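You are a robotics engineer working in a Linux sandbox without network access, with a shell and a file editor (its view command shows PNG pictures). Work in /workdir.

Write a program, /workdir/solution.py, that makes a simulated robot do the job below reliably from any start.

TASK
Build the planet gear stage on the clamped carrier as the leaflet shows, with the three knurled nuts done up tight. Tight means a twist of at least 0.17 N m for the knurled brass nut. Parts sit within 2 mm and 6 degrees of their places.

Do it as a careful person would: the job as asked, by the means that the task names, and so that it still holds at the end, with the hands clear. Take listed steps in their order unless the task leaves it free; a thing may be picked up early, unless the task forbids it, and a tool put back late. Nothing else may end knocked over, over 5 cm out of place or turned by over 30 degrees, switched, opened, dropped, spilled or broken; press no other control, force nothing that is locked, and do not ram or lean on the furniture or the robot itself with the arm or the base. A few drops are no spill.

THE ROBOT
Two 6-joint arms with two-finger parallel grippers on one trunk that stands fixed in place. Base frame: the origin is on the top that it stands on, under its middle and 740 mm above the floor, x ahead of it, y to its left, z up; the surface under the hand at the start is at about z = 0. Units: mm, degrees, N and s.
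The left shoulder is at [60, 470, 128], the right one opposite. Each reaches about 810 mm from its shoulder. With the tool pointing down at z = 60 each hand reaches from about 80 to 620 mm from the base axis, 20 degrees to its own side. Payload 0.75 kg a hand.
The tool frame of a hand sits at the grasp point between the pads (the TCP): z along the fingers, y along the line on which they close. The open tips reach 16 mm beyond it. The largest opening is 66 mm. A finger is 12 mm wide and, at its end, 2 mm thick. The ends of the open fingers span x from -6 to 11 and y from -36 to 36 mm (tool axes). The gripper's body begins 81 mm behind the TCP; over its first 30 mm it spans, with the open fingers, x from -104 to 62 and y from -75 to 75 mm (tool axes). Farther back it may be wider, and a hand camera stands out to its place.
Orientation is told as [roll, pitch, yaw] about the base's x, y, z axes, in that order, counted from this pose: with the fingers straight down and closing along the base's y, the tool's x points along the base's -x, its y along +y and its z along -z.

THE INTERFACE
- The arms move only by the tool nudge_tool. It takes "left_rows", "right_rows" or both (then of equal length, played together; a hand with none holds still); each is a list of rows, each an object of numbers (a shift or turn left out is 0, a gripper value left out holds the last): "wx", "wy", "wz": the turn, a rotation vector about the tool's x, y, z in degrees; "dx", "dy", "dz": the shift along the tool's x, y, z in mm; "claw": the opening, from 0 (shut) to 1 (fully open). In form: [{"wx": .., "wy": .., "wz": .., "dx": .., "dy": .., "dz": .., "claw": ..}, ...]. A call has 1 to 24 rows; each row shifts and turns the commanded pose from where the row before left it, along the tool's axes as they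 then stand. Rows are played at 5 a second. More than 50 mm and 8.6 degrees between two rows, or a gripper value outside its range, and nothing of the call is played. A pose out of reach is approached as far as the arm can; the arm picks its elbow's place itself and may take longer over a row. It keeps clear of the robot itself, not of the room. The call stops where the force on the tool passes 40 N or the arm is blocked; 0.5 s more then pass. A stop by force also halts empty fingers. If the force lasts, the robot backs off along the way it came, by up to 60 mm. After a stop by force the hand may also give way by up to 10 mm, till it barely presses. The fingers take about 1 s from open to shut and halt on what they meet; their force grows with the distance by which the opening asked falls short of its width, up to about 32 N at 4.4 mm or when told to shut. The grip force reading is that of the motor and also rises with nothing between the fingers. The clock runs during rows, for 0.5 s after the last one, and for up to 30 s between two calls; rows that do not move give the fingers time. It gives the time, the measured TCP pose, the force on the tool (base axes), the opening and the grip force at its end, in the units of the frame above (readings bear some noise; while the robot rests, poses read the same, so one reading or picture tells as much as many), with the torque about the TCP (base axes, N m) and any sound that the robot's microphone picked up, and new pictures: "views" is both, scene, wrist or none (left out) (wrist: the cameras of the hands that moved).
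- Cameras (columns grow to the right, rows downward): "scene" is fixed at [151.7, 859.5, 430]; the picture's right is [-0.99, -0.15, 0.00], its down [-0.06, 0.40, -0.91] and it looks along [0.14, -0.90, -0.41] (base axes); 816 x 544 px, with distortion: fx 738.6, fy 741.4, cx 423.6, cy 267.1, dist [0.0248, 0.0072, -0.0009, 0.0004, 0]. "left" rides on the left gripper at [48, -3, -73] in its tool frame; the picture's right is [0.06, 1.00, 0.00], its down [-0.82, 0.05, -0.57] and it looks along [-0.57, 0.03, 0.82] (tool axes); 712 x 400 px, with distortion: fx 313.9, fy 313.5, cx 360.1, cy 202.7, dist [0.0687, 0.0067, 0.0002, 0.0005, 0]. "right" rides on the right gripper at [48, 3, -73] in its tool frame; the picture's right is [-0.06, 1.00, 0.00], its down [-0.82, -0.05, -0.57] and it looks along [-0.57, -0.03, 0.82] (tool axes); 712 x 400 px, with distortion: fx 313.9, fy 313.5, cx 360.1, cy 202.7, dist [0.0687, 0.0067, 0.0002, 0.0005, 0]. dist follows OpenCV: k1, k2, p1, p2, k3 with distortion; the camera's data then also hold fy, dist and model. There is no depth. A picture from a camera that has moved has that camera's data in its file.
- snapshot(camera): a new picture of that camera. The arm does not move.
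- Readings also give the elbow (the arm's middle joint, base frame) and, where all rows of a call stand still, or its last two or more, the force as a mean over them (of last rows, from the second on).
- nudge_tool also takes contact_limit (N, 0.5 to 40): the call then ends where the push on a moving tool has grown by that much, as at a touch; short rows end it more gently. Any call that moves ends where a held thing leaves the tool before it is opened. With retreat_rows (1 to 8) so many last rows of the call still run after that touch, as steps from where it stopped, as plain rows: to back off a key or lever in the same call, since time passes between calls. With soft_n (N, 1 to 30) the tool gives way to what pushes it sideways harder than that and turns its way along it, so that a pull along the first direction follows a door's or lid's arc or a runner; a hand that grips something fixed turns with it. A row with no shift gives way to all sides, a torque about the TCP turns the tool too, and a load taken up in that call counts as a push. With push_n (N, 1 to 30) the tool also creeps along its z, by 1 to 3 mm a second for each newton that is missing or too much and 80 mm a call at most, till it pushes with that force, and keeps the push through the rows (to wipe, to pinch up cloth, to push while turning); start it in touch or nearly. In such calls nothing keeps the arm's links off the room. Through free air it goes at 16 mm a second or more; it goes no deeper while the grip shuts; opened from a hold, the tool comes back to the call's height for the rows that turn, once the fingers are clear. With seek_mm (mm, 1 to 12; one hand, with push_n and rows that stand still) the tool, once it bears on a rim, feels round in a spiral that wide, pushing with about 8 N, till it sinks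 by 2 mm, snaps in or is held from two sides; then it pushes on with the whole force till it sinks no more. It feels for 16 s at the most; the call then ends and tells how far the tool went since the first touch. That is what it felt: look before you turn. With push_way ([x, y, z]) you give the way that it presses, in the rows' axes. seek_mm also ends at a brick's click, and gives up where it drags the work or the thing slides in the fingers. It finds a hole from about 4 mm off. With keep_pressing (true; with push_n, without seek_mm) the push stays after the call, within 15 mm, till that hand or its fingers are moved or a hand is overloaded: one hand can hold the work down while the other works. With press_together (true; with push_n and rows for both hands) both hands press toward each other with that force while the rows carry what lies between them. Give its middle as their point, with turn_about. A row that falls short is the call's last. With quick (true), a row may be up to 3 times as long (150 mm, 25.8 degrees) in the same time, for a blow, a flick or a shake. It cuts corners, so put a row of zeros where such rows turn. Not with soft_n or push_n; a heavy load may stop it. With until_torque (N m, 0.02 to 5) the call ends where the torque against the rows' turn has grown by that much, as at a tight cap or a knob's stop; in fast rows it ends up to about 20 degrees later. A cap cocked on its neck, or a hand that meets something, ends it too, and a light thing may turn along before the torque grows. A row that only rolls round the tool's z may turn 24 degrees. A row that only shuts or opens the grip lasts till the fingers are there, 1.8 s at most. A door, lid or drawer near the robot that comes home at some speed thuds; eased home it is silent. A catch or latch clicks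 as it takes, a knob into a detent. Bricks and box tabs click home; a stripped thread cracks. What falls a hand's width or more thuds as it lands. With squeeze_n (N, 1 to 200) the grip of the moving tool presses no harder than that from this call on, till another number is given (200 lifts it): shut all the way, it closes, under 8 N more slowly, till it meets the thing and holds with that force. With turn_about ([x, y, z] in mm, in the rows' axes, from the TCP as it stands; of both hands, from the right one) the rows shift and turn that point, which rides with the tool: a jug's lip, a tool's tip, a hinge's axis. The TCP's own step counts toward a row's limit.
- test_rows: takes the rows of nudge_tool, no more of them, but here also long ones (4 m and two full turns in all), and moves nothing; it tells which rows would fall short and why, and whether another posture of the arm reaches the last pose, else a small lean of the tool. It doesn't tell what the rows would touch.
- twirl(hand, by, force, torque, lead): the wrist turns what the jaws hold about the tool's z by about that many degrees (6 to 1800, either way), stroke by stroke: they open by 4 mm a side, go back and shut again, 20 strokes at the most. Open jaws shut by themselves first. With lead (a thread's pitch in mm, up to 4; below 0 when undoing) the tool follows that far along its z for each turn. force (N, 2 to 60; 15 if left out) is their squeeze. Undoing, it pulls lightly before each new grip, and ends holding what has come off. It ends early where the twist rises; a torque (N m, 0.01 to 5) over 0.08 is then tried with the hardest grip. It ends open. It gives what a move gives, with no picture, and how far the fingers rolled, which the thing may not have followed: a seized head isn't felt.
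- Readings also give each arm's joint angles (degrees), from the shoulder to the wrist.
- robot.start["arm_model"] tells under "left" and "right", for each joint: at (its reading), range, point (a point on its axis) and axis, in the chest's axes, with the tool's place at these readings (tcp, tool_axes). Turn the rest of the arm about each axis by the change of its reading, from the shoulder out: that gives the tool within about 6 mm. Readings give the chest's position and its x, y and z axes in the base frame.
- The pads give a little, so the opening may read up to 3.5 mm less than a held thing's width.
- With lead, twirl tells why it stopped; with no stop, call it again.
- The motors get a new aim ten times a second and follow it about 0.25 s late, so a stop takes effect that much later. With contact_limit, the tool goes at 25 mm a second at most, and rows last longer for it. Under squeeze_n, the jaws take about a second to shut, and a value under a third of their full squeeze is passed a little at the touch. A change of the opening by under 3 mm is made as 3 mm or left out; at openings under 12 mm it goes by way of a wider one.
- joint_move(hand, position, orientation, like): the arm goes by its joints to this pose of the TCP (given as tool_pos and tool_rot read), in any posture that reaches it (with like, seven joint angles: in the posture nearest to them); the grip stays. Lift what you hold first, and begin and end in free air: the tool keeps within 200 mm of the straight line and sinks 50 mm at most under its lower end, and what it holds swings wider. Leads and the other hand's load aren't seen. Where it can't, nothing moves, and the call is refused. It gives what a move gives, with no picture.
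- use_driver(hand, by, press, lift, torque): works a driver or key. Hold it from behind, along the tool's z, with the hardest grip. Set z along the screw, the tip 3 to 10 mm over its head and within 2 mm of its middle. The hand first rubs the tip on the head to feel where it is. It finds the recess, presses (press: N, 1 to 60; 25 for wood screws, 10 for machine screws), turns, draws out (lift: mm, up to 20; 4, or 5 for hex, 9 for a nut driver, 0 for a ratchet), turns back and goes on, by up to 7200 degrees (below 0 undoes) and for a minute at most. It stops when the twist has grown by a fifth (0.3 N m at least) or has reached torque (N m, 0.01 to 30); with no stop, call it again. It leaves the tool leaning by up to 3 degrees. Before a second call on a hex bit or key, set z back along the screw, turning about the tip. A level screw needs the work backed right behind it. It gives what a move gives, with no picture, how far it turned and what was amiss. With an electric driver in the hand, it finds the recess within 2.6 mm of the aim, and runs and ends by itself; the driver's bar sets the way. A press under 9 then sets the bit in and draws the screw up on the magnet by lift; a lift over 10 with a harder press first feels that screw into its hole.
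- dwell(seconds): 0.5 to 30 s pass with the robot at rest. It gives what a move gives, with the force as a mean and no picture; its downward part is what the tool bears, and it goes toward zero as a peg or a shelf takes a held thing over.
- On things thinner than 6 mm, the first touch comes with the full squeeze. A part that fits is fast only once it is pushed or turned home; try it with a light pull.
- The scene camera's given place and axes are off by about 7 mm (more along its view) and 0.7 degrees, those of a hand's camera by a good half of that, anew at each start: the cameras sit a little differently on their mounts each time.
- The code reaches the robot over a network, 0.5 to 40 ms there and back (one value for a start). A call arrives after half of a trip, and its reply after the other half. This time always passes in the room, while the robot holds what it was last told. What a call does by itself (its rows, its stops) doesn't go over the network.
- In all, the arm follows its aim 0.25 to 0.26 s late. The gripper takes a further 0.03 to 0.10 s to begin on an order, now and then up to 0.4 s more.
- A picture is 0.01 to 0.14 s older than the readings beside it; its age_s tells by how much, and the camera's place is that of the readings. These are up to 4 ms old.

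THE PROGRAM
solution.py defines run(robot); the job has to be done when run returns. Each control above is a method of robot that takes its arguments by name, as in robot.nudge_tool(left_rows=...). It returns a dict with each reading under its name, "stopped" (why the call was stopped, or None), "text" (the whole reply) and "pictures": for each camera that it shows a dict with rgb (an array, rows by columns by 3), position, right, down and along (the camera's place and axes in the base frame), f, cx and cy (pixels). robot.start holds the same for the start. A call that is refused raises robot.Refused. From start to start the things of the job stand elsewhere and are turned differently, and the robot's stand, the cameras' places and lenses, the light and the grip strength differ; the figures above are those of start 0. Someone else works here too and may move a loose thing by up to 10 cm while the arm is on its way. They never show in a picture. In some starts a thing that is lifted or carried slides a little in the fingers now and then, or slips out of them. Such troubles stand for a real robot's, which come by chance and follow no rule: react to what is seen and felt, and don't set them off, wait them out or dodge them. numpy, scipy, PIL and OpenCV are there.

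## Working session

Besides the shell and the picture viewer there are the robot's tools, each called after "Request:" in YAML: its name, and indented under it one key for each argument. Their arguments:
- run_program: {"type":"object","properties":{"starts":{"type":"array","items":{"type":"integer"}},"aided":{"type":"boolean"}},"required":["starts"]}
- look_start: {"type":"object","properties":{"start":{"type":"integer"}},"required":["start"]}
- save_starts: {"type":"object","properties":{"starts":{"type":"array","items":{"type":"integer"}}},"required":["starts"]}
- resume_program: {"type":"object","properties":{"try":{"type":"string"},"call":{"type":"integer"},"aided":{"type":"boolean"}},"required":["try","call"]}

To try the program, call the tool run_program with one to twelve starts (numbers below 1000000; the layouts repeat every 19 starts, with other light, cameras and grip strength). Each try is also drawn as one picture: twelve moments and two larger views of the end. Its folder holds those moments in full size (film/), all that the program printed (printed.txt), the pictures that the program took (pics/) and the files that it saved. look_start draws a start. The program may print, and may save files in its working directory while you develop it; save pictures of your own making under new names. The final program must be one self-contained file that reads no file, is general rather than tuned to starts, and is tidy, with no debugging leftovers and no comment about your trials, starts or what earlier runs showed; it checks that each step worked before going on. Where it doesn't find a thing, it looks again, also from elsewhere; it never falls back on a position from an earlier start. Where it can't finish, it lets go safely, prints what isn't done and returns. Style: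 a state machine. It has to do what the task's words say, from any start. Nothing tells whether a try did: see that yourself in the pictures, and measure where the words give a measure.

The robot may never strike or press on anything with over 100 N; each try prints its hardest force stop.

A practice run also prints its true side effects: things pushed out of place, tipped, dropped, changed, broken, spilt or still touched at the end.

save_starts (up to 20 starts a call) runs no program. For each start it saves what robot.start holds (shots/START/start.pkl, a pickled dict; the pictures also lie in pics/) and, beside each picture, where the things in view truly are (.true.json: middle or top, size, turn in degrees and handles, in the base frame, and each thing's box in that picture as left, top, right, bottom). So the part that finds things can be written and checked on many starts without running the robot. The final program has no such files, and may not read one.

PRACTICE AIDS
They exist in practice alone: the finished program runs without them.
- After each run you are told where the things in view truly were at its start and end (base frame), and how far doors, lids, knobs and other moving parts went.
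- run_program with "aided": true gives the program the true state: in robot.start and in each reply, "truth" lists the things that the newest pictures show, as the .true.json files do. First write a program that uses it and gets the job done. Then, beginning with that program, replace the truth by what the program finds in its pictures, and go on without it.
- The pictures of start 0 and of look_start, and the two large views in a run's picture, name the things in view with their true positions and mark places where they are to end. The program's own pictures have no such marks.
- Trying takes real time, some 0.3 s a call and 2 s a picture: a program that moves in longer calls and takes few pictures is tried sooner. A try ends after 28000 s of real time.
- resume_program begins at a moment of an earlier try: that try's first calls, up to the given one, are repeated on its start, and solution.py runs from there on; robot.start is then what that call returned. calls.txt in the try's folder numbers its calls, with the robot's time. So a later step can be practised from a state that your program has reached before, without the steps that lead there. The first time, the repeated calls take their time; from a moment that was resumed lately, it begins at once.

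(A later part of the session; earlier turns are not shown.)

```bash
cd /workdir; cat src/50_* src/60_* src/65_*
```

```text
# ---------------------------------------------------------------- kinematics and calibration

HANDS = ('left', 'right')
JOINTS = [0, 1, 3, 4, 5, 6]     # waist, shoulder, elbow, forearm roll, wrist pitch, wrist roll
HAND_LENGTH = 199.7             # from the wrist to the TCP


def wrist_of(tools):
    return tools[..., :3, 3] - HAND_LENGTH * tools[..., :3, 2]


class Chain:
    """The kinematics of one arm, for joint angles as its motors read them."""

    LOW = np.array([-60.0, -70.0, 20.0, -110.0, 12.0, -168.0])
    HIGH = np.array([75.5, 64.0, 165.0, 110.0, 118.0, 168.0])     # farther in, the waist meets the trunk

    def __init__(self, start, hand):
        model = start['arm_model'][hand]
        chest = pose(np.array(start['chest axes']).T, start['chest position'])
        self.zero = np.array(model['at'])[JOINTS]
        self.axes = unit(np.array(model['axis'])[JOINTS]) @ chest[:3, :3].T
        self.points = apply(chest, np.array(model['point'])[JOINTS])
        self.tool = chest @ pose(Rotation.from_matrix(np.array(model['tool_axes']).T).as_matrix(), model['tcp'])
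        self.shoulder = self.points[1]
        self.upper, self.lower = norm(self.points[2] - self.shoulder), norm(wrist_of(self.tool) - self.points[2])
        self.home = self.posture(self.tool)
        self.signs = np.sign(wrap(self.posture(self.forward(self.zero + 1)) - self.home))

    def links(self, angles):
        """The tool's pose, and each joint's axis and a point on it."""
        frame, axes, points = np.eye(4), [], []
        for axis, point, turn in zip(self.axes, self.points, angles - self.zero):
            axes.append(frame[:3, :3] @ axis)
            points.append(frame[:3, :3] @ point + frame[:3, 3])
            rotation = rot(axis * turn)
            frame = frame @ pose(rotation, point - rotation @ point)
        return frame @ self.tool, np.array(axes), np.array(points)

    def forward(self, angles):
        return self.links(angles)[0]

    def rates(self, angles, about=None):
        """The tool's step (told about a point, else the TCP) for a degree of each joint."""
        tool, axes, points = self.links(angles)
        about = tool[:3, 3] if about is None else about
        return np.vstack([np.radians(np.cross(axes, about - points)).T, axes.T])

    def load(self, angles):
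        """About the torque (N m) that the arm's own weight puts on each joint."""
        tool, axes, points = self.links(angles)
        wrist = wrist_of(tool)
        masses = [(1, 0.8, 0.3 * points[1] + 0.7 * points[2]), (2, 0.73, 0.37 * points[2] + 0.63 * wrist),
                  (5, 0.57, wrist + 92 * tool[:3, 2])]
        return np.array([sum(axes[joint] @ np.cross(at - points[joint], -0.00981 * mass * UP)
                             for last, mass, at in masses if joint <= last) for joint in range(6)])

    def posture(self, tools):
        """The angles between the links, elbow up, for one or many poses of the tool."""
        reach = wrist_of(tools) - self.shoulder
        out, length = unit(reach * (1, 1, 0)), np.linalg.norm(reach, axis=-1)
        bend = np.arccos(np.clip((length ** 2 - self.upper ** 2 - self.lower ** 2) / (2 * self.upper * self.lower), -1, 1))
        rise = (np.arcsin(reach[..., 2] / length)
                + np.arctan2(self.lower * np.sin(bend), self.upper + self.lower * np.cos(bend)))
        fore = out * np.cos(rise - bend)[..., None] + UP * np.sin(rise - bend)[..., None]
        side, along, across = np.cross(UP, out), tools[..., :3, 2], tools[..., :3, 1]
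        hinge = unit(np.cross(fore, along))
        return np.degrees(np.stack([np.arctan2(out[..., 1], out[..., 0]), rise, bend,
                                    np.arctan2(dot(np.cross(side, hinge), fore), dot(side, hinge)),
                                    np.arccos(np.clip(dot(fore, along), -1, 1)),
                                    np.arctan2(dot(np.cross(hinge, across), along), dot(hinge, across))], -1))

    def solve(self, tools):
        """The joint angles for one or many poses; the elbow is straight where they lie too far."""
        return wrap(self.zero + self.signs * (self.posture(tools) - self.home))

    def margins(self, angles):
        return np.minimum(angles - self.LOW, self.HIGH - angles)


class Calibration:
    """Kalman filter for how far each joint truly stands from its reading, and for where things are.

    Each arm has six offsets and three compliances (shoulder, elbow, wrist pitch). The carrier has a
    place and a turn, and the loose part that is being watched has a place on the table.
    """

    ARM = {'left': slice(0, 9), 'right': slice(9, 18)}
    CARRIER, WATCHED = slice(18, 22), slice(22, 24)
    DRIFT = np.array([0.05, 0.07, 0.1, 0.15, 0.15, 0.1])     # offsets' wander over 30 degrees of travel

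    def __init__(self):
        self.state = np.r_[[0, 0.8, 0, 0, 0, 0, -0.11, 0, 0] * 2, np.zeros(6)]
        self.covariance = np.diag(np.r_[[1.5, 1.0, 1.2, 4.0, 1.2, 3.5, 0.06, 0.3, 0.6] * 2, 20, 20, 2, 3, 1, 1] ** 2)

    @property
    def carrier(self):
        return upright(*self.state[self.CARRIER])

    @property
    def table(self):
        return self.state[self.CARRIER][2]

    @property
    def watched(self):
        return upright(*self.state[self.WATCHED], self.table)

    def watch(self, place, spread):
        self.state[self.WATCHED] = place[:2]
        self.covariance[self.WATCHED, :] = self.covariance[:, self.WATCHED] = 0
        self.covariance[self.WATCHED, self.WATCHED] = spread ** 2 * np.eye(2)

    @staticmethod
    def terms(chain, angles):
        return np.c_[np.eye(6), np.diag(chain.load(angles))[:, [1, 2, 4]]]

    def error(self, hand, chain, angles):
        return self.terms(chain, angles) @ self.state[self.ARM[hand]]

    def travelled(self, hand, change):
        at = np.arange(6) + self.ARM[hand].start
        self.covariance[at, at] += self.DRIFT ** 2 * min(abs(change).max() / 30, 1.5)

    def sensitivity(self, hand, chain, angles, frame, on_carrier):
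        """How the seen pose of the carrier, or else of the watched part, changes with the state."""
        rates = np.zeros((6, len(self.state)))
        true_angles = angles + self.error(hand, chain, angles)
        rates[:, self.ARM[hand]] = -chain.rates(true_angles, frame[:3, 3]) @ self.terms(chain, angles)
        rates[2, self.CARRIER.start + 2] = 1
        if on_carrier:
            rates[[0, 1, 5], self.CARRIER.start + np.array([0, 1, 3])] = 1
        else:
            rates[:2, self.WATCHED] = np.eye(2)
        return rates

    def spread(self, rates, scatter):
        return rates @ self.covariance @ rates.T + np.diag(np.square(scatter))

    def update(self, rates, spread, step, info):
        """Takes in a fit that moved a thing by step from where it was expected within spread."""
        stiffness = np.linalg.inv(spread)
        gain = self.covariance @ rates.T @ stiffness
        self.state = self.state + gain @ step
        self.covariance = self.covariance - gain @ (spread - np.linalg.inv(info + stiffness)) @ gain.T


# ---------------------------------------------------------------- one arm

class Blocked(Exception):
    """A move could not be made, or was stopped on its way."""


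class Slipped(Exception):
    """The part has left the fingers."""


class Arm:
    """Moves one hand to true poses and looks through its camera."""

    ROW_SHIFT, ROW_TURN, ROW_ROLL, ROWS = 40.0, 7.8, 23.0, 23
    LAG = np.array([0.1, 0.0, 0.15, 0.0, -0.2, 0.0])        # by which the joints trail their command in a descent
    PLAY = np.array([0.2, 1.1, 0.8, 0.1, 0.1, 0.1])         # what friction adds to it when they turn back

    def __init__(self, robot, hand, calibration):
        self.robot, self.hand, self.calibration = robot, hand, calibration
        self.chain = Chain(robot.start, hand)
        self.angles = np.array(robot.start[f'{hand}_joint angles'])[JOINTS]
        self.held_opening = None
        self.read(robot.start)
        self.resync()
        self.mount, self.mount_score = None, -1.0
        self.find_mount()

    def read(self, reply):
        angles = np.array(reply[f'{self.hand}_joint angles'])[JOINTS]
        self.calibration.travelled(self.hand, angles - self.angles)
        turn = Rotation.from_euler('xyz', reply[f'{self.hand}_tool_rot'], degrees=True).as_matrix()
        self.read_tool = pose(turn @ TOOL_DOWN, reply[f'{self.hand}_tool_pos'])
        self.angles = angles
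        self.opening = reply[f'{self.hand}_opening']
        self.force = np.array(reply[f'{self.hand}_wrist_force'])
        self.torque = np.array(reply[f'{self.hand}_wrist_torque'])
        self.picture = reply.get('pictures', {}).get(self.hand)

    def resync(self):
        """After a call that chose its own end, the commanded pose is only about the measured one."""
        self.command, self.lag, self.anchored = self.angles.copy(), self.LAG.copy(), False

    def anchor(self):
        """Makes the commanded pose known again, by a move on the spot."""
        frame = self.chain.forward(self.command)
        orientation = Rotation.from_matrix(frame[:3, :3] @ TOOL_DOWN.T).as_euler('xyz', degrees=True)
        try:
            self.read(self.robot.joint_move(hand=self.hand, position=frame[:3, 3].tolist(), orientation=orientation.tolist(),
                                            like=np.insert(self.command, 2, 0).tolist()))
        except self.robot.Refused:
            return
        self.lag, self.anchored = self.LAG.copy(), True

    @property
    def error(self):
        return self.calibration.error(self.hand, self.chain, self.angles)

    @property
    def tool(self):
        """The tool's true pose."""
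        return self.chain.forward(self.angles + self.error) @ inverse(self.chain.forward(self.angles)) @ self.read_tool

    def joints_for(self, target):
        """The readings at which the tool truly has this pose."""
        angles = self.chain.solve(target)
        angles = angles - self.calibration.error(self.hand, self.chain, angles - self.error)
        if self.chain.margins(angles).min() < -1:
            raise Blocked(f'the {self.hand} hand cannot reach {np.round(target[:3, 3])}')
        return angles

    def margins(self, targets):
        """About how far each joint stays from its limits at each of many poses."""
        return self.chain.margins(self.chain.solve(targets) - self.error)

    def within_reach(self, target):
        """The pose, drawn towards the shoulder as far as the arm's length calls for."""
        inward = unit((self.chain.shoulder - wrist_of(target)) * (1, 1, 0))
        targets = np.array([shifted(target, inward * by) for by in range(0, 200, 4)])
        return targets[np.argmax(self.margins(targets)[:, 2] > 3)]

    def nudge(self, rows, look=False, **options):
        """Plays rows; tells whether the call ran to its end."""
        if look:
            rows, options = rows + [{}], dict(options, views='wrist')
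        reply = self.robot.nudge_tool(**{f'{self.hand}_rows': rows}, **options)
        self.read(reply)
        whole = not reply['stopped'] and not any('out of reach' in key for key in reply)
        if not whole:
            self.resync()
        if self.held_opening and (self.opening < self.held_opening - 4 or 'left the tool' in str(reply['stopped'])):
            self.held_opening = None
            raise Slipped()
        return whole

    def play(self, legs, end, opening=None, look=False, **options):
        """Sends the command through lists of poses, a call for each, to these joint angles."""
        frame, self.command = self.chain.forward(self.command), end
        for leg in legs:
            rows = [row for a, b in zip([frame] + leg, leg) for row in self.rows(a, b)]
            frame = leg[-1]
            if opening is not None and leg is legs[0]:
                rows[0]['claw'] = float(min(opening / FULL_OPENING, 1))
            for first in range(0, len(rows), self.ROWS):
                last = leg is legs[-1] and first + self.ROWS >= len(rows)
                if not self.nudge(rows[first:first + self.ROWS], look and last, **options):
                    return False
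        return True

    @staticmethod
    def rows(a, b):
        """The fewest rows that lead from one pose to another."""
        step = step_between(a, b)
        count = int(max(norm(step[:3]) / 48, norm(step[3:]) / 8.4)) + 1
        frames = [stepped(a, step * share) for share in np.linspace(0, 1, count + 1)]
        steps = [inverse(here) @ there for here, there in zip(frames, frames[1:])]
        return [dict(zip(('dx', 'dy', 'dz', 'wx', 'wy', 'wz'), map(float, np.r_[s[:3, 3], rotvec(s)]))) for s in steps]

    def path(self, start, end, inward, shares):
        """Poses between two sets of joint angles; the wrist goes straight, or by inward nearer to the shoulder."""
        first, last = self.chain.forward(start), self.chain.forward(end)
        ends = np.array([wrist_of(first), wrist_of(last)]) - self.chain.shoulder
        inner = min(200.0, *np.linalg.norm(ends[:, :2], axis=1))
        frames = []
        for share in shares:
            turn = self.chain.forward(start + share * (end - start))[:3, :3]
            out = (ends[0] + share * (ends[1] - ends[0])) * (1, 1, 0)
            place = self.chain.shoulder + unit(out) * max(norm(out) - inward * np.sin(np.pi * share), inner)
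            place += HAND_LENGTH * turn[:, 2]
            frames.append(pose(turn, [*place[:2], first[2, 3] + share * (last[2, 3] - first[2, 3])]))
        return frames

    def legs(self, start, end, pace, inward):
        """The poses of the rows along a path: one eased list for each call."""
        samples = self.path(start, end, inward, np.linspace(0, 1, 13))
        steps = np.array([step_between(a, b) for a, b in zip(samples, samples[1:])])
        length = 12 * max(np.linalg.norm(steps[:, :3], axis=1).max() / pace,
                          np.linalg.norm(steps[:, 3:], axis=1).max() / self.ROW_TURN)
        calls = int(length // 20) + 1
        for count in range(1, self.ROWS):
            speeds = np.minimum(np.minimum(np.arange(1, count + 1), np.arange(count, 0, -1)), 3) / 3
            if speeds.sum() >= length / calls:
                break
        return [self.path(start, end, inward, (call + np.cumsum(speeds) / speeds.sum()) / calls) for call in range(calls)]

    def go(self, target, pace=ROW_SHIFT, inward=0.0, **options):
        """Moves to a true pose, allowing for the joints' friction; pace is the longest step of a row."""
        goal = self.joints_for(target)
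        change = goal - self.angles
        trail = self.lag - self.PLAY * (change < -0.15)
        if not self.play(self.legs(self.angles + trail, goal + trail, pace, inward), goal + trail, **options):
            raise Blocked(f'the {self.hand} arm was stopped on its way')
        telling = np.where(self.PLAY > 0.5, change, abs(change)) > 1
        self.lag = self.lag + 0.6 * np.clip(goal - self.angles, -1.5, 1.5) * telling

    def rise(self, by, **options):
        self.go(self.within_reach(shifted(self.tool, by * UP)), **options)

    def dip(self, target, rise=0.0, circle=0.0, twist=0.0, **options):
        """Comes straight down towards a pose, aiming off by the lag that the joints have shown.

        With rise, it first goes up to so far over the pose, so that every joint comes the same way again.
        With circle, it ends in a small round, which shakes what it holds into a hole.
        With twist, it ends in a turn to and fro about the vertical through the point options['about'].
        """
        about = options.pop('about', target[:3, 3])
        goal = self.joints_for(target)
        rates = self.chain.rates(goal)
        end, path = goal + self.lag, []
        if rise:
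            back = np.array([0.55, 1.9, 0, 0, 0, 0])
            top = self.chain.solve(shifted(self.chain.forward(end), rise * UP))
            path = [self.command - (0, back[1] + 0.5, 0, 0, 0, 0), top - back, top - back, top]
        start = path[-1] if path else self.command
        count = int(np.clip(abs(rates[2] @ (end - start)) / 2.5 + 1, 2, 10))
        path += [start + (end - start) * np.sin(share) for share in np.linspace(0, 1.3, count + 1)[1:-1]] + [end]
        frames = [self.chain.forward(angles) for angles in path]
        last = frames[-1]
        if circle:
            frames += [shifted(last, np.r_[polar(circle, angle), 0]) for angle in range(0, 420, 60)] + [last]
        if twist:
            axis = pose(None, last[:3, 3] + about - target[:3, 3])
            frames += [axis @ upright(0, 0, 0, twist * share) @ inverse(axis) @ last
                       for share in (0.5, 1, 0.5, 0, -0.5, -1, -0.5, 0)]
        if not self.play([frames], end, **options):
            raise Blocked(f'the {self.hand} arm was stopped on its way down')

    def learn_lag(self, target, share=0.6):
        """Takes note that the last dip should have ended at this pose."""
        miss = np.linalg.solve(self.chain.rates(self.angles), step_between(self.tool, target))
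        self.lag = self.lag + share * np.clip(miss, -2.5, 2.5)

    def roll(self, angle, step=ROW_ROLL, **options):
        """Turns the wrist's last joint alone; tells whether it got there."""
        count = int(abs(angle) / step) + 2
        speeds = np.minimum(np.minimum(np.arange(1, count + 1), np.arange(count, 0, -1)), 2)
        rows = [{'wz': float(self.chain.signs[5] * angle * speed / speeds.sum())} for speed in speeds]
        self.command = self.command + (0, 0, 0, 0, 0, angle)
        return self.nudge(rows, **options)

    def grip(self, opening, **options):
        self.held_opening = None
        self.nudge([{'claw': float(min(opening / FULL_OPENING, 1))}], **options)

    def raw_view(self):
        """The picture that came with the last move, or a new one."""
        if self.picture is None:
            self.picture = self.robot.snapshot(camera=self.hand)['pictures'][self.hand]
        return View(self.picture)

    def find_mount(self):
        """Finds how the camera truly sits, from the open fingers in its picture."""
        mount, score = camera_mount(self.raw_view(), self.read_tool, self.opening)
        if score > self.mount_score:
            self.mount, self.mount_score = mount, score

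    def view(self):
        view = self.raw_view()
        view.camera = self.tool @ self.mount
        blank_fingers(view, self.tool, self.opening)
        return view

    def sight(self, view, shape, frame, on_carrier, scatter, least, cover=()):
        """Finds the carrier or the watched part in the view; a fit that scores least tunes the calibration."""
        rates = self.calibration.sensitivity(self.hand, self.chain, self.angles, frame, on_carrier)
        spread = self.calibration.spread(rates, scatter)
        fit = view.find(shape, frame, spread, cover)
        if fit.score >= least:
            seen = inverse(view.camera) @ fit.pose
            self.calibration.update(rates, spread, step_between(frame, fit.pose), fit.info)
            view.camera = self.tool @ self.mount
            fit.pose = view.camera @ seen
        return fit


# ---------------------------------------------------------------- where the parts go, and how to hold them

@dataclass(frozen=True, eq=False)
class Slot:
    """A part's place on the carrier; heights are those of the part's foot over the table."""

    kind: Kind
    place: tuple
    seat: float
    entry: float        # where it first meets a close fit
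    loose: float        # where the fingers let go of it

    def frame(self, carrier, height, turn=0.0):
        return carrier @ upright(*self.place, height, turn)


def leaflet():
    """The slots in the order of the leaflet's steps."""
    pins = [tuple(polar(PIN_CIRCLE, angle)) for angle in PIN_ANGLES]
    studs = [tuple(polar(STUD_CIRCLE, angle)) for angle in STUD_ANGLES]
    steps = [(PIN, pins, -12, 0, -10), (BUSH, pins, 0, 27.5, 3), (PLANET, pins, 2, 19, 5), (RING, [(0, 0)], 0, 18, 9),
             (SUN, [(0, 0)], -10, 7, -8), (PLATE, [(0, 0)], 20, 39, 22), (BEARING, [(0, 0)], 29, 44, 34.5),
             (NUT, studs, 28, 39, 28)]
    return [Slot(kind, place, *(DISC + height for height in heights))
            for kind, places, *heights in steps for place in places]


RING_WALL = 46.6
SPINS = np.arange(0, 360, 10)


def grasp(kind, spin, lean):
    """The tool's pose in the frame of an upright part that it holds."""
    turn = rot([0, 0, spin]) @ TOOL_DOWN @ rot([0, lean, 0])
    middle = rot([0, 0, spin]) @ [0, RING_WALL * (kind is RING), kind.height - kind.hold / 2]
    return pose(turn, middle - turn @ [0 if kind is NUT else 3, 0, TIP - kind.hold / 2])
```

```bash
cd /workdir; cat dev/rec.py dev/e5.py dev/e7.py dev/e8.py
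```

```text
import pickle, time, os, sys
np.set_printoptions(precision=1,suppress=True,linewidth=200)
_f=open('out.txt','w') if '/runs/' in os.getcwd() else sys.stdout
class Rec:
    now=None
    def __init__(s,robot,n=0):
        s.r=robot; s.n=n; s.Refused=robot.Refused; s.start=robot.start; s.log=[('start',{},s.strip(robot.start))]; s.t=0; s.t0=time.time(); s.last=dict(robot.start); Rec.now=s
    def strip(s,o): return {**o,'pictures':{a:{x:y for x,y in b.items() if x!='rgb'} for a,b in o.get('pictures',{}).items()}}
    def __getattr__(s,n):
        if n.startswith('__'): raise AttributeError(n)
        def f(**k):
            o=getattr(s.r,n)(**k); s.n+=1; s.log.append((n,k,s.strip(o))); s.t=o.get('t',s.t); s.last.update(o); return o
        return f
    def __reduce__(s): return (_rec,())
    def save(s): pickle.dump(s.log,open('log.pkl','wb'))
def _rec(): return Rec.now
def trace(*a):
    r=Rec.now; _f.write('%d %.0fs '%(r.n,r.t)+' '.join('%.2f'%x if isinstance(x,float) else str(x) for x in a)+'\n'); _f.flush()
def shot(name,view,items):
    im=(255*(np.clip(view.rgb[...,::-1],0,255)/255)**.75).astype(np.uint8); im=cv2.resize(im,None,fx=2,fy=2,interpolation=cv2.INTER_CUBIC)
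    for it in items:
        p,t,w=view.edges(*it)
        if len(p)==0: continue
        off,tr,_=view.match(it[1],p,t,w,2)
        for (u,v),t in zip(view.project(apply(it[1],p))*2+.5,tr/w): cv2.circle(im,(int(u*16),int(v*16)),12,(0,255,0) if t>.4 else (0,0,255),-1,cv2.LINE_AA,4)
    os.makedirs('ov',exist_ok=True); cv2.imwrite('ov/%04d_%s.jpg'%(Rec.now.n,name),im)
NAMES={'planet pin':'pin','flanged bronze bush':'bush','planet gear':'planet','toothed ring gear':'ring','sun gear shaft':'sun','carrier top plate':'plate','sun shaft bearing':'bearing','knurled brass nut':'nut'}
def truth(name,near,within=40):
    T=[t for t in Rec.now.last.get('truth',[]) if NAMES.get(t['name'])==name and norm(np.subtract(t['centre'][:2],near[:2]))<within]
    if not T: return None
    t=min(T,key=lambda t:norm(np.subtract(t['centre'][:2],near[:2]))); return (t['centre'],t['foot_top_z'],t['tilt'],t['yaw'])
class _P(pickle.Pickler):
    def persistent_id(s,o):
        if isinstance(o,type) and globals().get(o.__name__) is o and o.__module__==_P.__module__: return ('c',o.__name__)
        if isinstance(o,Kind): return ('k',o.name)
        if isinstance(o,Rec): return ('r','')
class _U(pickle.Unpickler):
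    def persistent_load(s,p): return globals()[p[1]] if p[0]=='c' else Rec.now if p[0]=='r' else next(k for k in KINDS if k.name==p[1])
import io
def _make(c,d):
    o=object.__new__(c); o.__dict__.update(d); return o
class _P(_P):
    def persistent_id(s,o):
        if o is _make: return ('c','_make')
        return super().persistent_id(o)
    def reducer_override(s,o):
        if not isinstance(o,type) and type(o).__module__==_P.__module__ and hasattr(o,'__dict__') and not callable(o): return (_make,(type(o),{}),{k:v for k,v in o.__dict__.items() if k not in('picture','last_view')})
        return NotImplemented
def dump(o,name):
    with open(name,'wb') as f: _P(f).dump(o)
def undump(name): return _U(open(name,'rb')).load()
import json,glob
SCATTER=[.4,.4,.4,.12,.12,.08]
def reachable(arm,target):
    out=(target[:3,3]-arm.chain.shoulder)*(1,1,0); axis=unit(np.cross(out,UP))
    for a in range(0,40,2):
        t=pose(rot(axis*a)@target[:3,:3],target[:3,3]); q=arm.joints_for(t)
        if q is not None and q[2]>30: return t
    return target
def say(o): return [l[:300] for l in o['text'].split('\n') if not l.startswith(('left_','right_','chest','truth','t:'))][:4]
class X:
    def __init__(s,r):
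        s.r=r; s.cal=Calibration(); s.arms={h:Arm(r,h,s.cal) for h in HANDS}; s.built=[]; s.held=None
    def park(s,a):
        a.go(pose(TOOL_DOWN,[a.tool[0,3],a.tool[1,3],max(a.tool[2,3],150)])) if a.tool[2,3]<100 else None
        sg=1 if a.hand=='left' else -1
        a.go(pose(rot([0,0,-sg*20])@TOOL_DOWN,a.chain.shoulder*(1,1,0)+[250,-sg*60,200]),opening=66)
    def shape(s):
        sh=CARRIER
        for k,p in s.built: sh=sh+k.shape.moved(*p)
        return sh
    def see_carrier(s,a,v):
        cover=[(s.kind.shape,a.tool@s.held)] if s.held is not None else []
        e=inverse(v.camera)@s.cal.carrier; f=a.sight(v,s.shape(),s.cal.carrier,True,SCATTER,.3,cover)
        s.cs='car %.2f n%d'%(f.score,f.count); return f
    def see_part(s,a,v,k):
        if k is PLATE and s.yaw is None:
            f=v.find(k.shape,s.cal.watched,np.diag(np.square([3,3,2,1,1,1.]))); s.yaw=yaw_of(max((v.fit(k.shape,f.pose@upright(0,0,0,y),[1,1,1,1,1,5]) for y in range(0,120,8)),key=lambda f:f.score).pose); trace('yaw',s.yaw)
        fr=s.cal.watched@upright(0,0,0,s.yaw or 0); f=a.sight(v,k.shape,fr,False,[.3,.3,.8,1,1,3 if k is PLATE else .1],.35)
        s.yaw=yaw_of(f.pose) if k is PLATE else s.yaw; fr=s.cal.watched@upright(0,0,0,s.yaw or 0)
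        trace('part %.2f'%f.score,f.pose[:3,3],'tilt %.1f'%tilt_of(f.pose),'est',fr[:3,3]); shot('part',v,[(k.shape,f.pose)]); return fr
    def see_held(s,a,v,sp):
        T=a.tool; R=np.kron(np.eye(2),T[:3,:3]); k=s.kind
        off=apply(inverse(s.held),[3,0,TIP-k.hold/2]); fr=T@s.held@pose(None,off)
        f=v.find(k.shape.moved(*-off),fr,R@np.diag(np.square(sp))@R.T); new=inverse(T)@f.pose@pose(None,-off)
        s.hs='held %.2f n%d %s'%(f.score,f.count,step_between(s.held,new))
        if f.score>.3: s.held=new
    def plan(s,slot,at):
        k=slot.kind; best=None; sh=s.shape(); fp=finger_points(k.width+6)
        room=[sh.gap(apply(upright(*slot.place,slot.loose)@grasp(k,spin,0),fp)) for spin in SPINS]
        for lean in (0,) if k is NUT else (0,8,-8,16,-16,24,-24,32,-32):
            if best and best[0]<abs(lean)/8: break
            for h,a in s.arms.items():
                def cost(T):
                    q=a.joints_for(T); return 1e3 if q is None else abs(q[5])/120+max(0,45-q[2])/12+max(0,q[0]-72)/4
                G=[grasp(k,spin,lean) for spin in SPINS]
                c1=np.array([cost(at@g) for g in G]); c2=np.array([cost(slot.frame(s.cal.carrier,slot.entry)@g)+max(0,6-rm)/2 for g,rm in zip(G,room)])
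                c1=c1+np.array([3*(apply(at@g,[[-104,0,-100],[62,0,-81]])[:,0].max()>560) for g in G]); C=c1[:,None]+c2[None]+abs(lean)/8
                if k is PLATE: C+=1e3*((SPINS[:,None]-SPINS)%120!=0)
                i,j=np.unravel_index(C.argmin(),C.shape)
                if best is None or C[i,j]<best[0]: best=(C[i,j],a,G[i],SPINS[j]-SPINS[i],SPINS[i],lean,room[j],max(room))
        trace('PLAN',k.name,best[0],best[1].hand,best[3:]); return best[1:4] if best[0]<100 else None
    def do(s,slot,xy,yaw=0):
        k=s.kind=slot.kind; s.yaw=yaw; p=s.plan(slot,upright(*xy,s.cal.table,yaw))
        if p is None: return False
        a,g,turn=p; s.hand=a
        for b in s.arms.values():
            if b is not a and norm(b.tool[:2,3]-b.chain.shoulder[:2])>300: s.park(b)
        s.cal.watch(xy,4); part=s.cal.watched@upright(0,0,0,yaw); s.yaw=None if k is PLATE else 0; wide=min(k.width+16,66)
        a.go(reachable(a,shifted(part@g,UP*(130-(part@g)[2,3]))),opening=66,look=True); part=s.see_part(a,a.view(),k)
        if k is PLATE:
            d=wrap(yaw_of(part)-yaw,120); trace('plate yaw off',d); s.yaw=yaw+d; part=s.cal.watched@upright(0,0,0,s.yaw)
        a.go(shifted(part@g,UP*(k.hold+10)),opening=wide+10,look=True); part=s.see_part(a,a.view(),k)
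        for i in range(4):
            a.dip(part@g,rise=10*(i>0),look=i==0)
            if i==0: part=s.see_part(a,a.view(),k)
            e=a.tool[:3,3]-(part@g)[:3,3]; trace('grasp err',e)
            if norm(e[:2])<1.6 and -2.5<e[2]<1.5: break
            a.learn_lag(part@g)
        a.grip(0,squeeze_n=200); s.held=inverse(a.tool)@part; trace('closed',a.opening,s.r.last[a.hand+'_grasp_force'],a.force)
        mid=apply(s.held,inverse(g)[:3,:3].T@[0,0,0]+apply(g,[0,0,TIP-k.hold/2])); s.held=shifted(s.held,[0,-mid[1],0])
        a.go(reachable(a,shifted(a.tool,UP*100)),look=True,pace=25); v=a.view(); s.see_held(a,v,[1.5,.7,1.5,1.5 if k is not RING else 5,3,2]); trace(s.hs,a.opening); shot('held',v,[(k.shape,a.tool@s.held)])
        if a.opening<3: raise Blocked('slipped')
        s.job=(slot,a.hand,turn); s.mark('lift')
        return s.place()
    def mark(s,name):
        s.r.save(); dump(s,'ck_%d.pkl'%s.r.n); trace('CHECKPOINT',name,s.r.n)
    def place(s):
        slot,h,turn=s.job; a=s.arms[h]; k=slot.kind
        def goal(z): return slot.frame(s.cal.carrier,z,turn)
        def aim(z): return goal(z)@inverse(s.held)
        def foot(): return (a.tool@s.held)[:3,3]
        def height(): return foot()[2]-s.cal.table
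        def look(z):
            v=a.view(); f=s.see_carrier(a,v); s.see_held(a,v,[.7,.3,.7,.5,1.5,1]); e=step_between(slot.frame(f.pose if f.score>.3 else s.cal.carrier,z,turn),a.tool@s.held); trace(s.cs,s.hs,'ERR',e,'F',a.force,truth(k.name,goal(z)[:2,3],15))
            shot('place',v,[(s.shape(),f.pose,[(k.shape,a.tool@s.held)]),(k.shape,a.tool@s.held,[(s.shape(),s.cal.carrier)])]); return e
        top=DISC+72
        a.go(reachable(a,aim(top)),look=True)
        if a.opening<3: raise Blocked('slipped')
        look(top)
        mid=max(slot.entry+16,DISC+48*(k in (PLATE,PLANET,RING,SUN)))
        a.go(reachable(a,aim(mid)),look=True,pace=15); look(mid)
        if a.opening<3: raise Blocked('slipped')
        def off(): return foot()[:2]-goal(0)[:2,3]
        def state(tag): trace('   ',tag,'h %.1f'%(height()-slot.entry),'xy',off(),'yaw %.1f'%step_between(goal(0),a.tool@s.held)[5],'F',a.force,(truth(k.name,goal(0)[:2,3],15) or [0,0,0])[1:3])
        a.dip(aim(slot.entry+4),rise=12,look=True); look(slot.entry+4); a.learn_lag(aim(slot.entry+4))
        def inside(): return height()<slot.entry-2.5
        for i in range(10):
            a.dip(aim(slot.entry-5),rise=15*(i>0)); state('dip')
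            if k is NUT and norm(off())<.8: break
            if inside(): break
            a.learn_lag(aim(height())); lag=a.lag
            for j in range(3):
                if norm(off())>1.6 or inside(): break
                a.dip(aim(height()-6-j),circle=1.5+.5*j); state('circle'); a.learn_lag(aim(height()),1)
            a.lag=lag
            if inside(): break
            if i%2: look(slot.entry)
        if k is NUT:
            s.mark('nut'); return s.nut()
        stuck=0
        while height()>slot.loose+1.2 and stuck<4 and inside():
            before=height(); a.dip(aim(max(before-7,slot.loose-1-2*stuck)),circle=1.2*(stuck>0)+.4*stuck); state('lower'); a.learn_lag(aim(height()),.5)
            stuck=stuck+1 if before-height()<1 else 0
        look(slot.loose)
        if not inside(): trace('NOT IN'); s.mark('fail'); raise Blocked('not in')
        a.dip(aim(height())); a.grip(k.width+6); s.held=None
        return s.leave()
    def leave(s):
        slot,h,turn=s.job; a=s.arms[h]; k=slot.kind; G=slot.frame(s.cal.carrier,slot.seat,turn)
        a.go(reachable(a,shifted(a.tool,UP*(DISC+75-a.tool[2,3]+TIP))),pace=15,look=True)
        v=a.view(); s.see_carrier(a,v); f=v.find(k.shape,G,np.diag(np.square([1,1,4,2,2,2.])),[(s.shape(),s.cal.carrier)]); trace('PLACED',k.name,'%.2f'%f.score,step_between(G,f.pose),truth(k.name,G[:2,3],20))
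        shot('done',v,[(k.shape,f.pose,[(s.shape(),s.cal.carrier)])]); s.built.append((k,(*slot.place,slot.seat,turn))); a.go(reachable(a,shifted(a.tool,UP*20))); s.mark('done'); return True
    def nut(s):
        slot,h,turn=s.job; a=s.arms[h]; G=slot.frame(s.cal.carrier,slot.seat,turn); a.dip(slot.frame(s.cal.carrier,(a.tool@s.held)[2,3]-s.cal.table-2,turn)@inverse(s.held))
        for i in range(5):
            o=s.r.twirl(hand=h,by=1440,force=15,torque=.25,lead=1.0); a.read(o); a.resync(); trace('TWIRL',say(o),a.opening); s.held=None
            v=a.view(); s.see_carrier(a,v); shot('nut',v,[(s.shape(),s.cal.carrier)]); s.r.last.update(s.r.dwell(seconds=.5)); trace('  tool',step_between(G@grasp(NUT,0,0),a.tool)[:3],a.tool[:2,2],truth('nut',G[:2,3],15))
            if 'twist' in o['text'] or 'torque' in str(o['stopped']): break
        return s.leave()
    def press_test(s,a):
        P=s.cal.carrier@pose(rot([0,0,-50 if a.hand=='left' else 50])@TOOL_DOWN,[-20,-42 if a.hand=='right' else 42,DISC+TIP+5])
        a.go(shifted(P,UP*60),opening=0); a.go(shifted(P,UP*15),pace=10); a.go(P,pace=8)
        def st(t):
            a.nudge([{}]*4); np.set_printoptions(precision=2); trace('PRESS',t,a.tool[:3,3]-P[:3,3],'c-q',a.command-a.angles,'F',a.force,'tau',a.chain.rates(a.angles)[:3].T@a.force*57.3/1000); np.set_printoptions(precision=1)
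        st('free')
        for d in (9,5,10,15,20,25): a.sink(d); st(d)
        a.go(shifted(P,UP*70),opening=66,pace=15)
def run(robot):
    r=Rec(robot)
    try:
        if 'arm_model' not in robot.start or robot.start['t']>0:
            name,n=open('/workdir/dev/resume.txt').read().split(); x=undump(f'/workdir/runs/{name}/ck_{n}.pkl'); r.n=int(n)
            x.todo=[l for l in leaflet()[-len(x.todo):]] if x.todo else []
            for a in x.arms.values(): a.read(robot.start); a.lag=getattr(a,'lag',a.command-a.angles)
            if x.held is not None: x.place()
        else:
            x=X(r); T={}; st=int(os.getcwd().split('start')[-1])%19; x.T=T; x.todo=leaflet()
            L=[t for f in glob.glob(f'/workdir/shots/{st}/pics/*.true.json') for t in json.load(open(f))['things']]+r.start['truth']
            for t in L:
                K=T.setdefault(NAMES.get(t['name']),[])
                if all(norm(np.subtract(t['centre'][:2],c))>5 for c,_ in K): K.append((t['centre'][:2],t['yaw']))
            x.cal.state[18:20]={0:(338,-28),10:(338,-28),13:(333,-24),4:(338,-24),6:(338,-26),9:(345,-25)}[st]
            for a in x.arms.values(): x.park(a)
            for h in ('right','left'):
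                a=x.arms[h]; c=x.cal.carrier[:3,3]; out=unit((c-a.chain.shoulder)*(1,1,0))
                for back,z in ((130,200),(50,120)):
                    a.go(reachable(a,pose(rot([0,0,bearing_of(out)])@TOOL_DOWN,c-back*out+UP*z)),look=True); x.see_carrier(a,a.view())
                if st in (): x.press_test(a)
                if h=='right': x.park(a)
            trace(x.cal.state)
        while x.todo:
            slot=x.todo.pop(0); K=x.T[slot.kind.name]; K.sort(key=lambda t:t[0][1])
            if not K: trace('no',slot.kind.name); continue
            xy,yaw=K.pop(-1 if slot.place[1]>5 else 0)
            try: x.do(slot,xy,yaw+30*(slot.kind is PLATE))
            except Blocked as e:
                if 'slip' not in str(e): raise
                a=x.hand; x.held=None; at=a.tool[:3,3]; a.go(reachable(a,shifted(a.tool,UP*(220-at[2]))),opening=66,look=True); shot('slip',a.view(),[])
                t=[t for t in r.last['truth'] if NAMES.get(t['name'])==slot.kind.name and all(norm(np.subtract(t['centre'][:2],c))>3 for c,_ in K) and all(norm(np.subtract(t['centre'][:2],x.cal.carrier[:2,3])-p[:2])>5 for k,p in x.built if k is slot.kind)]
                trace('SLIP',slot.kind.name,'from',xy,'hand',at,t)
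                if len(t)==1 and t[0]['tilt']<3 and t[0]['foot_top_z'][0]<2: K.insert(len(K) if slot.place[1]>5 else 0,(t[0]['centre'][:2],t[0]['yaw'])); x.todo.insert(0,slot)
                elif slot.kind is PIN: x.todo=[l for l in x.todo if l.place!=slot.place]
    except Exception:
        import traceback; trace(traceback.format_exc())
    finally:
        r.save(); print(time.time()-r.t0)
def roll(a,angle,step=24,look=False,**o):
    n=int(abs(angle)//step)+1; sp=np.minimum(np.minimum(np.arange(1,n+2),np.arange(n+1,0,-1)),2.); rows=[{'wz':float(angle*v/sp.sum())} for v in sp]
    a.command=a.command+(0,0,0,0,0,angle); return a.nudge(rows+[{}]*look,**o,**({'views':'wrist'} if look else {}))
def nut(s):
    slot,h,turn=s.job; a=s.arms[h]; G=slot.frame(s.cal.carrier,slot.seat,turn); a.dip(slot.frame(s.cal.carrier,(a.tool@s.held)[2,3]-s.cal.table-2,turn)@inverse(s.held))
    def st(tag,o=None): np.set_printoptions(precision=2); trace(tag,'q6 %.1f'%a.angles[5],'tool',a.tool[:3,3]-G[:3,3],'ax',a.tool[:2,2]*57,'F',a.force,'T',s.r.last[h+'_wrist_torque'],a.opening,say(o) if o else ''); np.set_printoptions(precision=1)
    s.held=None; height=60.
    for i in range(10):
        o,whole=roll(a,165-a.angles[5],until_torque=.12); st('FWD',o)
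        if not whole:
            for j in range(14):
                o,w=a.nudge([{'wz':3.}]+[{}]*2); st('  step',o)
                if abs(s.r.last[h+'_wrist_torque'][2])>.3+.3*s.nuts or a.angles[5]>170: break
            o,w=a.nudge([{}]*2,views='wrist'); trace(truth('nut',G[:2,3],15))
            if abs(s.r.last[h+'_wrist_torque'][2])>.25: a.grip(34); break
        a.grip(34); st('OPEN'); o,w=roll(a,-165-a.angles[5],look=True); st('BACK',o)
        v=a.view(); N=slot.frame(s.cal.carrier,height); f=v.find(NUT.shape,N,np.diag(np.square([1,1,2,1,1,.1])),[(s.shape(),s.cal.carrier)]); height=f.pose[2,3]-s.cal.table
        trace('  nut %.2f'%f.score,f.pose[:3,3]-G[:3,3],'in tool',(inverse(a.tool)@f.pose@upright(0,0,22))[:3,3],truth('nut',G[:2,3],15)); shot('nut',v,[(NUT.shape,f.pose)])
        want=pose(rot([0,0,yaw_of(a.tool@TOOL_DOWN4)]),f.pose[:3,3])@grasp(NUT,0,0)
        for j in range(3):
            e=a.tool[:3,3]-want[:3,3]
            if norm(e[:2])<1.8 and -1.5<e[2]<2.5: break
            if j: a.learn_lag(want)
            a.dip(want,rise=12); st('  redip')
        a.grip(0); st('SHUT')
    s.nuts+=1
    return s.leave()
TOOL_DOWN4=pose(TOOL_DOWN)
X.nut=nut
def press(s,a):
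    P=pose(a.tool[:3,:3],s.cal.carrier[:3,3]+UP*(67+TIP)); P=P@pose(None,[-3,0,0]); a.go(shifted(P,UP*25),opening=17,pace=15)
    a.dip(shifted(P,UP*6),rise=12); a.learn_lag(shifted(P,UP*6))
    for d in (0,5,10,15,20,28):
        a.dip(shifted(P,-UP*d),look=True); trace('PRESS',d,a.tool[:3,3]-P[:3,3],a.force,truth('bearing',P[:2,3]))
    a.go(shifted(P,UP*50),pace=15,look=True); trace(truth('bearing',P[:2,3]))
def run(robot):
    r=Rec(robot)
    try:
        name,n=open('/workdir/dev/resume.txt').read().split(); x=undump(f'/workdir/runs/{name}/ck_{n}.pkl'); r.n=int(n); x.nuts=0
        for a in x.arms.values(): a.read(robot.start)
        press(x,x.arms['right'])
        for slot,xy in zip(leaflet()[-2:],x.T['nut'][::-1] if 0 else sorted(x.T['nut'],key=lambda t:t[0][0])): x.do(slot,*xy)
    except Exception:
        import traceback; trace(traceback.format_exc())
    finally:
        r.save(); print(time.time()-r.t0)
SCATTER=[.4,.4,.4,.12,.12,.08]
class S:
    def __init__(s,r):
        s.r=r; s.cal=Calibration(); s.arms={h:Arm(r,h,s.cal) for h in HANDS}; s.active=None; s.data=[]
        X,Y=np.meshgrid(np.arange(-60,701,20),np.arange(-600,601,20),indexing='ij'); s.P=P=np.c_[X.ravel(),Y.ravel(),0*X.ravel()+10]
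        d=np.min([np.linalg.norm(P[:,:2]-a.chain.shoulder[:2],axis=1) for a in s.arms.values()],0); s.U=((d>120)&(d<700)&(np.hypot(P[:,0],P[:,1])>90))*1.
        s.C=[]
        for a in s.arms.values():
            v=a.view(); room=cv2.distanceTransform(np.pad(v.free,1).astype(np.uint8),cv2.DIST_L2,3)[1:-1,1:-1]
            for az in (-15,10,35,55,72):
                for r in (130,220,310,400,480):
                    for roll in (-70,0,70):
                        T=s.high(a,az,r,roll)
                        if a.margins(T).min()<2: continue
                        v.camera=T@a.mount; px=v.project(P); ok=v.shows(px); u,w=np.clip(np.round(px).astype(int),0,[711,399]).T; dist=np.linalg.norm(P-v.eye,axis=1)
                        s.C.append((a,T,ok*np.clip(room[w,u]*dist/314/40,0,1)*np.clip((620-dist)/170,0,1)*.9))
    def high(s,a,az,r,roll):
        az*=-np.sign(a.chain.shoulder[1]); Rm=rot([0,0,az+roll])@TOOL_DOWN@rot([0,12,0])
        return pose(Rm,a.chain.shoulder*(1,1,0)+np.r_[polar(r,az),440]+Rm[:,2]*HAND_LENGTH)
    def use(s,a):
        for b in s.arms.values():
            if b is not a and (s.active is None or b is s.active): b.go(s.high(b,0,230,0),opening=66)
        s.active=a
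    def keep(s,a,v):
        s.data.append(dict(call=s.r.n,hand=a.hand,camera=v.camera,tool=a.tool,opening=a.opening,truth=s.r.last.get('truth'),png=cv2.imencode('.png',v.rgb.astype(np.uint8))[1],pic={k:x for k,x in a.picture.items() if k!='rgb'},carrier=s.cal.carrier))
    def find_carrier(s,a,v):
        t=v.tint; m=((t[...,1]>.2)&(t[...,1]-t[...,0]>.38)&(t[...,2]>-1.5)&v.free).astype(np.uint8); m=cv2.morphologyEx(m,cv2.MORPH_OPEN,np.ones((3,3)))
        vv,uu=np.nonzero(m[::2,::2])
        if len(uu)<50: return False
        P=v.on_level(np.c_[uu,vv]*2,10)[:,:2]; P=P[(abs(P[:,1])<300)&(P[:,0]<560)&(P[:,0]>30)]
        if len(P)<50: return False
        P=P[np.linalg.norm(P-np.median(P,0),axis=1)<190]; c,size,ang=cv2.minAreaRect(P.astype(np.float32)); yaw=wrap(ang+90*(size[0]>size[1]),180); trace('blue',np.array(c),np.array(size),yaw)
        best=None
        for y in (0,yaw,yaw+180):
            f=v.find(CARRIER,upright(*c,0,y),np.diag(np.square([12,12,8,3,3,4.])))
            if best is None or f.score>best.score: best=f
            if f.score>.45: break
        trace('carrier %.2f'%best.score,best.pose[:3,3],yaw_of(best.pose)); shot('first',v,[(CARRIER,best.pose)])
        if best.score<.35: return False
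        s.cal.state[18:22]=[*best.pose[:2,3],0,yaw_of(best.pose)]; f=a.sight(v,CARRIER,s.cal.carrier,True,SCATTER,.3); trace('sight %.2f'%f.score,s.cal.state[18:22]); return f.score>.3
    def go(s):
        for a in s.arms.values(): a.anchor(); trace('anchor',a.mount_score,a.angles-a.command)
        a=s.arms['right']; s.use(a); I=np.exp(-(((s.P[:,:2]-(290,0))/110)**2).sum(1)/2)
        for i in range(6):
            _,T,q=max((c for c in s.C if c[0] is a),key=lambda c:c[2]@I); I*=1-q; a.go(T,look=True,opening=66); a.find_mount()
            if s.find_carrier(a,a.view()): break
        for h in ('right','left'):
            a=s.arms[h]; s.use(a)
            for back,z in ((130,200),(50,120)):
                c=s.cal.carrier[:3,3]; out=unit((c-a.chain.shoulder)*(1,1,0)); T=pose(rot([0,0,bearing_of(out)])@TOOL_DOWN,c-back*out+UP*z)
                Ts=np.array([shifted(T,(x,0,0)) for x in range(0,100,5)]); T=a.within_reach(Ts[np.argmax(a.margins(Ts)[:,0]>2)])
                a.go(T,look=True,opening=66); trace('arrive',step_between(T,a.tool),a.lag)
                if back>100: a.find_mount()
                v=a.view(); f=a.sight(v,CARRIER,s.cal.carrier,True,SCATTER,.3); trace(h,'car %.2f'%f.score,s.cal.state[18:22],a.mount_score); s.keep(a,v)
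            a.rise(110)
        total=s.U.sum()
        while s.U.sum()>.05*total:
            def worth(c):
                st=step_between(c[0].tool,c[1]); return c[2]@s.U/(3+max(norm(st[:3])/150,norm(st[3:])/35)+10*(c[0] is not s.active))
            a,T,q=max(s.C,key=worth); s.use(a); a.go(T,look=True); s.U*=1-q; s.keep(a,a.view()); trace(a.hand,T[:3,3],step_between(T,a.tool),s.U.sum()/total)
def run(robot):
    r=Rec(robot); x=None
    try:
        x=S(r); x.go()
    except Exception:
        import traceback; trace(traceback.format_exc())
    finally:
        r.save(); pickle.dump(x.data,open('views.pkl','wb')); print(time.time()-r.t0)
```

```bash
cd /workdir; cat tmp/lib.py tmp/sv.py tmp/det.py tmp/detrep.py tmp/brief.py tmp/mont.py; ls shots; cat shots/0/pics/*scene*.true.json | head -c 2500
```

```text
import glob,sys
for _f in sorted(glob.glob('/workdir/src/[0-9]*.py')): exec(compile(open(_f).read(),_f,'exec'))
from lg import load
from mont import mont
np.set_printoptions(precision=2,suppress=True,linewidth=200)
def overlay(view,items,box=None,zoom=3,gam=.8):
    """items: (shape,frame,cover)"""
    pts=[]
    for it in items:
        p,t,w=view.edges(*it)
        if len(p)==0: pts.append((np.zeros((0,2)),[])); continue
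        off,tr,_=view.match(it[1],p,t,w,1.5); pts.append((view.project(apply(it[1],p)),tr/w))
    if box is None:
        a=np.vstack([p for p,_ in pts]); box=np.r_[a.min(0)-8,a.max(0)+8]
    u0,v0,u1,v1=box
    if zoom>20: zoom=zoom/max(u1-u0,v1-v0)
    M=np.array([[zoom,0,-u0*zoom],[0,zoom,-v0*zoom]],float)
    im=cv2.warpAffine(view.rgb[...,::-1].copy(),M,(int((u1-u0)*zoom),int((v1-v0)*zoom)),flags=cv2.INTER_CUBIC)
    im=(255*(np.clip(im,0,255)/255)**gam).astype(np.uint8)
    for p,tr in pts:
        for (u,v),t in zip(p,tr): cv2.circle(im,(int((u-u0)*zoom*16),int((v-v0)*zoom*16)),14,(0,255,0) if t>.4 else (0,0,255),-1,cv2.LINE_AA,4)
    return im
from lib import *
import pickle,glob
NAMES={'planet pin':'pin','flanged bronze bush':'bush','planet gear':'planet','toothed ring gear':'ring','sun gear shaft':'sun','carrier top plate':'plate','sun shaft bearing':'bearing','knurled brass nut':'nut'}
RUNS=sorted(glob.glob('/workdir/runs/01[23]_*'))
def views(d):
    D=pickle.load(open(d+'/views.pkl','rb')); T={}
    for e in D:
        for t in e['truth'] or []:
            if t['name'] in NAMES: T[NAMES[t['name']],round(t['centre'][0]/4),round(t['centre'][1]/4)]=t
    T=[(k[0],np.array(t['centre']),t) for k,t in T.items()]
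    for e in D:
        v=View({**e['pic'],'rgb':cv2.imdecode(e['png'],1)}); v.camera=e['camera']; blank_fingers(v,e['tool'],e['opening']); v.e=e
        yield v,T
K={k.name:k for k in KINDS}
from sv import *
import time,sys
top=int(sys.argv[1]); R=[]; t0=time.time(); nv=0
for d in RUNS[int(sys.argv[2])::int(sys.argv[3])]:
    for i,(v,T) in enumerate(views(d)):
        nv+=1
        for p in spot_parts(v,top):
            n,c,t=min(T,key=lambda t:norm(t[1][:2]-p.place)); e=norm(c[:2]-p.place)
            R.append(dict(run=d[-3:],i=i,kind=p.kind.name,tilt=p.tilt,score=p.score,true=n if e<22 else None,e=e,place=p.place,dist=norm(c-v.eye),c=tuple(c[:2]),px=v.project(p.frame[:3,3])))
    seen={}
    for r in R:
        if r['run']==d[-3:] and r['true']==r['kind'] and not r['tilt']: seen.setdefault((r['true'],r['c']),[]).append(r['score'])
    print(d[-3:],len(T),'missed',[(n,c[:2]) for n,c,t in T if max(seen.get((n,tuple(c[:2])),[0]))<.35])
print((time.time()-t0)/nv); pickle.dump(R,open('det%s.pkl'%sys.argv[2],'wb'))
import pickle,numpy as np
np.set_printoptions(precision=2,suppress=True,linewidth=200)
R=pickle.load(open('det0.pkl','rb'))+pickle.load(open('det1.pkl','rb'))
for n in 'pin bush planet ring sun plate bearing nut'.split():
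    g=[r for r in R if r['kind']==n==r['true'] and not r['tilt']]; b=sorted([r for r in R if r['kind']==n and (r['true']!=n or r['tilt'])],key=lambda r:-r['score'])
    print(n,len(g),np.percentile([r['score'] for r in g],[5,25,50,90]),'err',np.percentile([r['e'] for r in g],[50,95]),'bad',len(b),[('%.2f'%r['score'],r['tilt'],r['true']) for r in b[:5]])
import sys,re
# compact view of an e5 trace: brief.py run from to
L=open(f'/workdir/runs/{sys.argv[1]}/out.txt').read().split('\n'); a,b=int(sys.argv[2]),int(sys.argv[3]); pat=sys.argv[4] if len(sys.argv)>4 else '.'
n=0
for l in L:
    m=re.match(r'(\d+) \d+s (.*)',l)
    if m: n=int(m[1]); l=m[1]+' '+m[2]
    if a<=n<=b and re.search(pat,l): print(re.sub(r'\[ ','[',re.sub(r' +',' ',l)).replace('np.int64','').replace('.0,',',').replace('.0]',']')[:230])
import sys, cv2, numpy as np
def mont(files, out, cols=2, scale=1.0):
    ims=[cv2.imread(f) if isinstance(f,str) else f for f in files]
    ims=[cv2.resize(i,None,fx=scale,fy=scale,interpolation=cv2.INTER_AREA if scale<1 else cv2.INTER_CUBIC) if scale!=1 else i for i in ims]
    h=max(i.shape[0] for i in ims); w=max(i.shape[1] for i in ims)
    rows=(len(ims)+cols-1)//cols
    M=np.zeros((rows*h,cols*w,3),np.uint8)
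    for k,i in enumerate(ims):
        M[k//cols*h:k//cols*h+i.shape[0], k%cols*w:k%cols*w+i.shape[1]]=i
    cv2.imwrite(out,M)
if __name__=='__main__':
    mont(sys.argv[4:], sys.argv[1], int(sys.argv[2]), float(sys.argv[3]))
0
1
10
11
12
13
14
15
16
17
18
2
3
4
5
6
7
8
9
{"time_s": 0.0, "things": [{"name": "planet pin", "centre": [326.0, 76.0, 20.0], "size": [10.0, 10.0, 39.0], "yaw": 144.0, "tilt": 0, "foot_top_z": [0.0, 39.0], "box": [374, 294, 383, 326]}, {"name": "flanged bronze bush", "centre": [471.0, -118.0, 10.0], "size": [22.0, 22.0, 19.0], "yaw": -74.0, "tilt": 0, "foot_top_z": [0.0, 19.0], "box": [302, 242, 317, 259]}, {"name": "planet gear", "centre": [508.0, 168.0, 8.0], "size": [33.0, 33.0, 16.0], "yaw": -12.0, "tilt": 0, "foot_top_z": [0.0, 16.0], "box": [190, 331, 222, 356]}, {"name": "planet pin", "centre": [408.0, 383.0, 20.0], "size": [10.0, 10.0, 39.0], "yaw": 68.0, "tilt": 0, "foot_top_z": [0.0, 39.0], "box": [204, 442, 221, 486]}, {"name": "flanged bronze bush", "centre": [238.0, -109.0, 10.0], "size": [22.0, 22.0, 19.0], "yaw": 102.0, "tilt": 0, "foot_top_z": [0.0, 19.0], "box": [457, 255, 473, 272]}, {"name": "planet gear", "centre": [187.0, 3.0, 8.0], "size": [33.0, 33.0, 16.0], "yaw": 71.0, "tilt": 0, "foot_top_z": [0.0, 16.0], "box": [483, 290, 509, 312]}, {"name": "planet pin", "centre": [234.0, 11.0, 20.0], "size": [10.0, 10.0, 39.0], "yaw": 42.0, "tilt": 0, "foot_top_z": [0.0, 39.0], "box": [456, 277, 464, 308]}, {"name": "flanged bronze bush", "centre": [184.0, 338.0, 10.0], "size": [22.0, 22.0, 19.0], "yaw": -130.0, "tilt": 0, "foot_top_z": [0.0, 19.0], "box": [466, 453, 490, 484]}, {"name": "planet gear", "centre": [289.0, 178.0, 8.0], "size": [33.0, 33.0, 16.0], "yaw": 31.0, "tilt": 0, "foot_top_z": [0.0, 16.0], "box": [378, 350, 408,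 378]}, {"name": "toothed ring gear", "centre": [138.0, -270.0, 9.0], "size": [106.0, 106.0, 18.0], "yaw": -43.0, "tilt": 0, "foot_top_z": [0.0, 18.0], "box": [503, 213, 570, 246]}, {"name": "sun gear shaft", "centre": [397.0, -341.0, 27.0], "size": [27.0, 27.0, 54.0], "yaw": -100.0, "tilt": 0, "foot_top_z": [0.0, 54.0], "box": [379, 180, 395, 211]}, {"name": "carrier top plate", "centre": [494.0, 61.0, 9.0], "size": [76.0, 76.0, 17.0], "yaw": -73.0, "tilt": 0, "foot_top_z": [0.0, 17.0], "box": [220, 290, 282, 322]}, {"name": "sun shaft bearing", "centre": [284.0, -204.0, 4.0], "size": [26.0, 26.0, 8.0], "yaw": 136.0, "tilt": 0, "foot_top_z": [0.0, 8.0], "box": [433, 235, 450, 246]}, {"name": "knurled brass nut", "centre": [380.0, -460.0, 11.0], "size": [24.0, 24.0, 22.0], "yaw": 154.0, "tilt": 0, "foot_top_z": [0.0, 22.0], "box": [401, 177, 414, 191]}, {"name": "knurled brass nut", "centre": [298.0, -384.0, 11.0], "size": [24.0, 24.0, 22.0], "yaw": -7.0, "til
```

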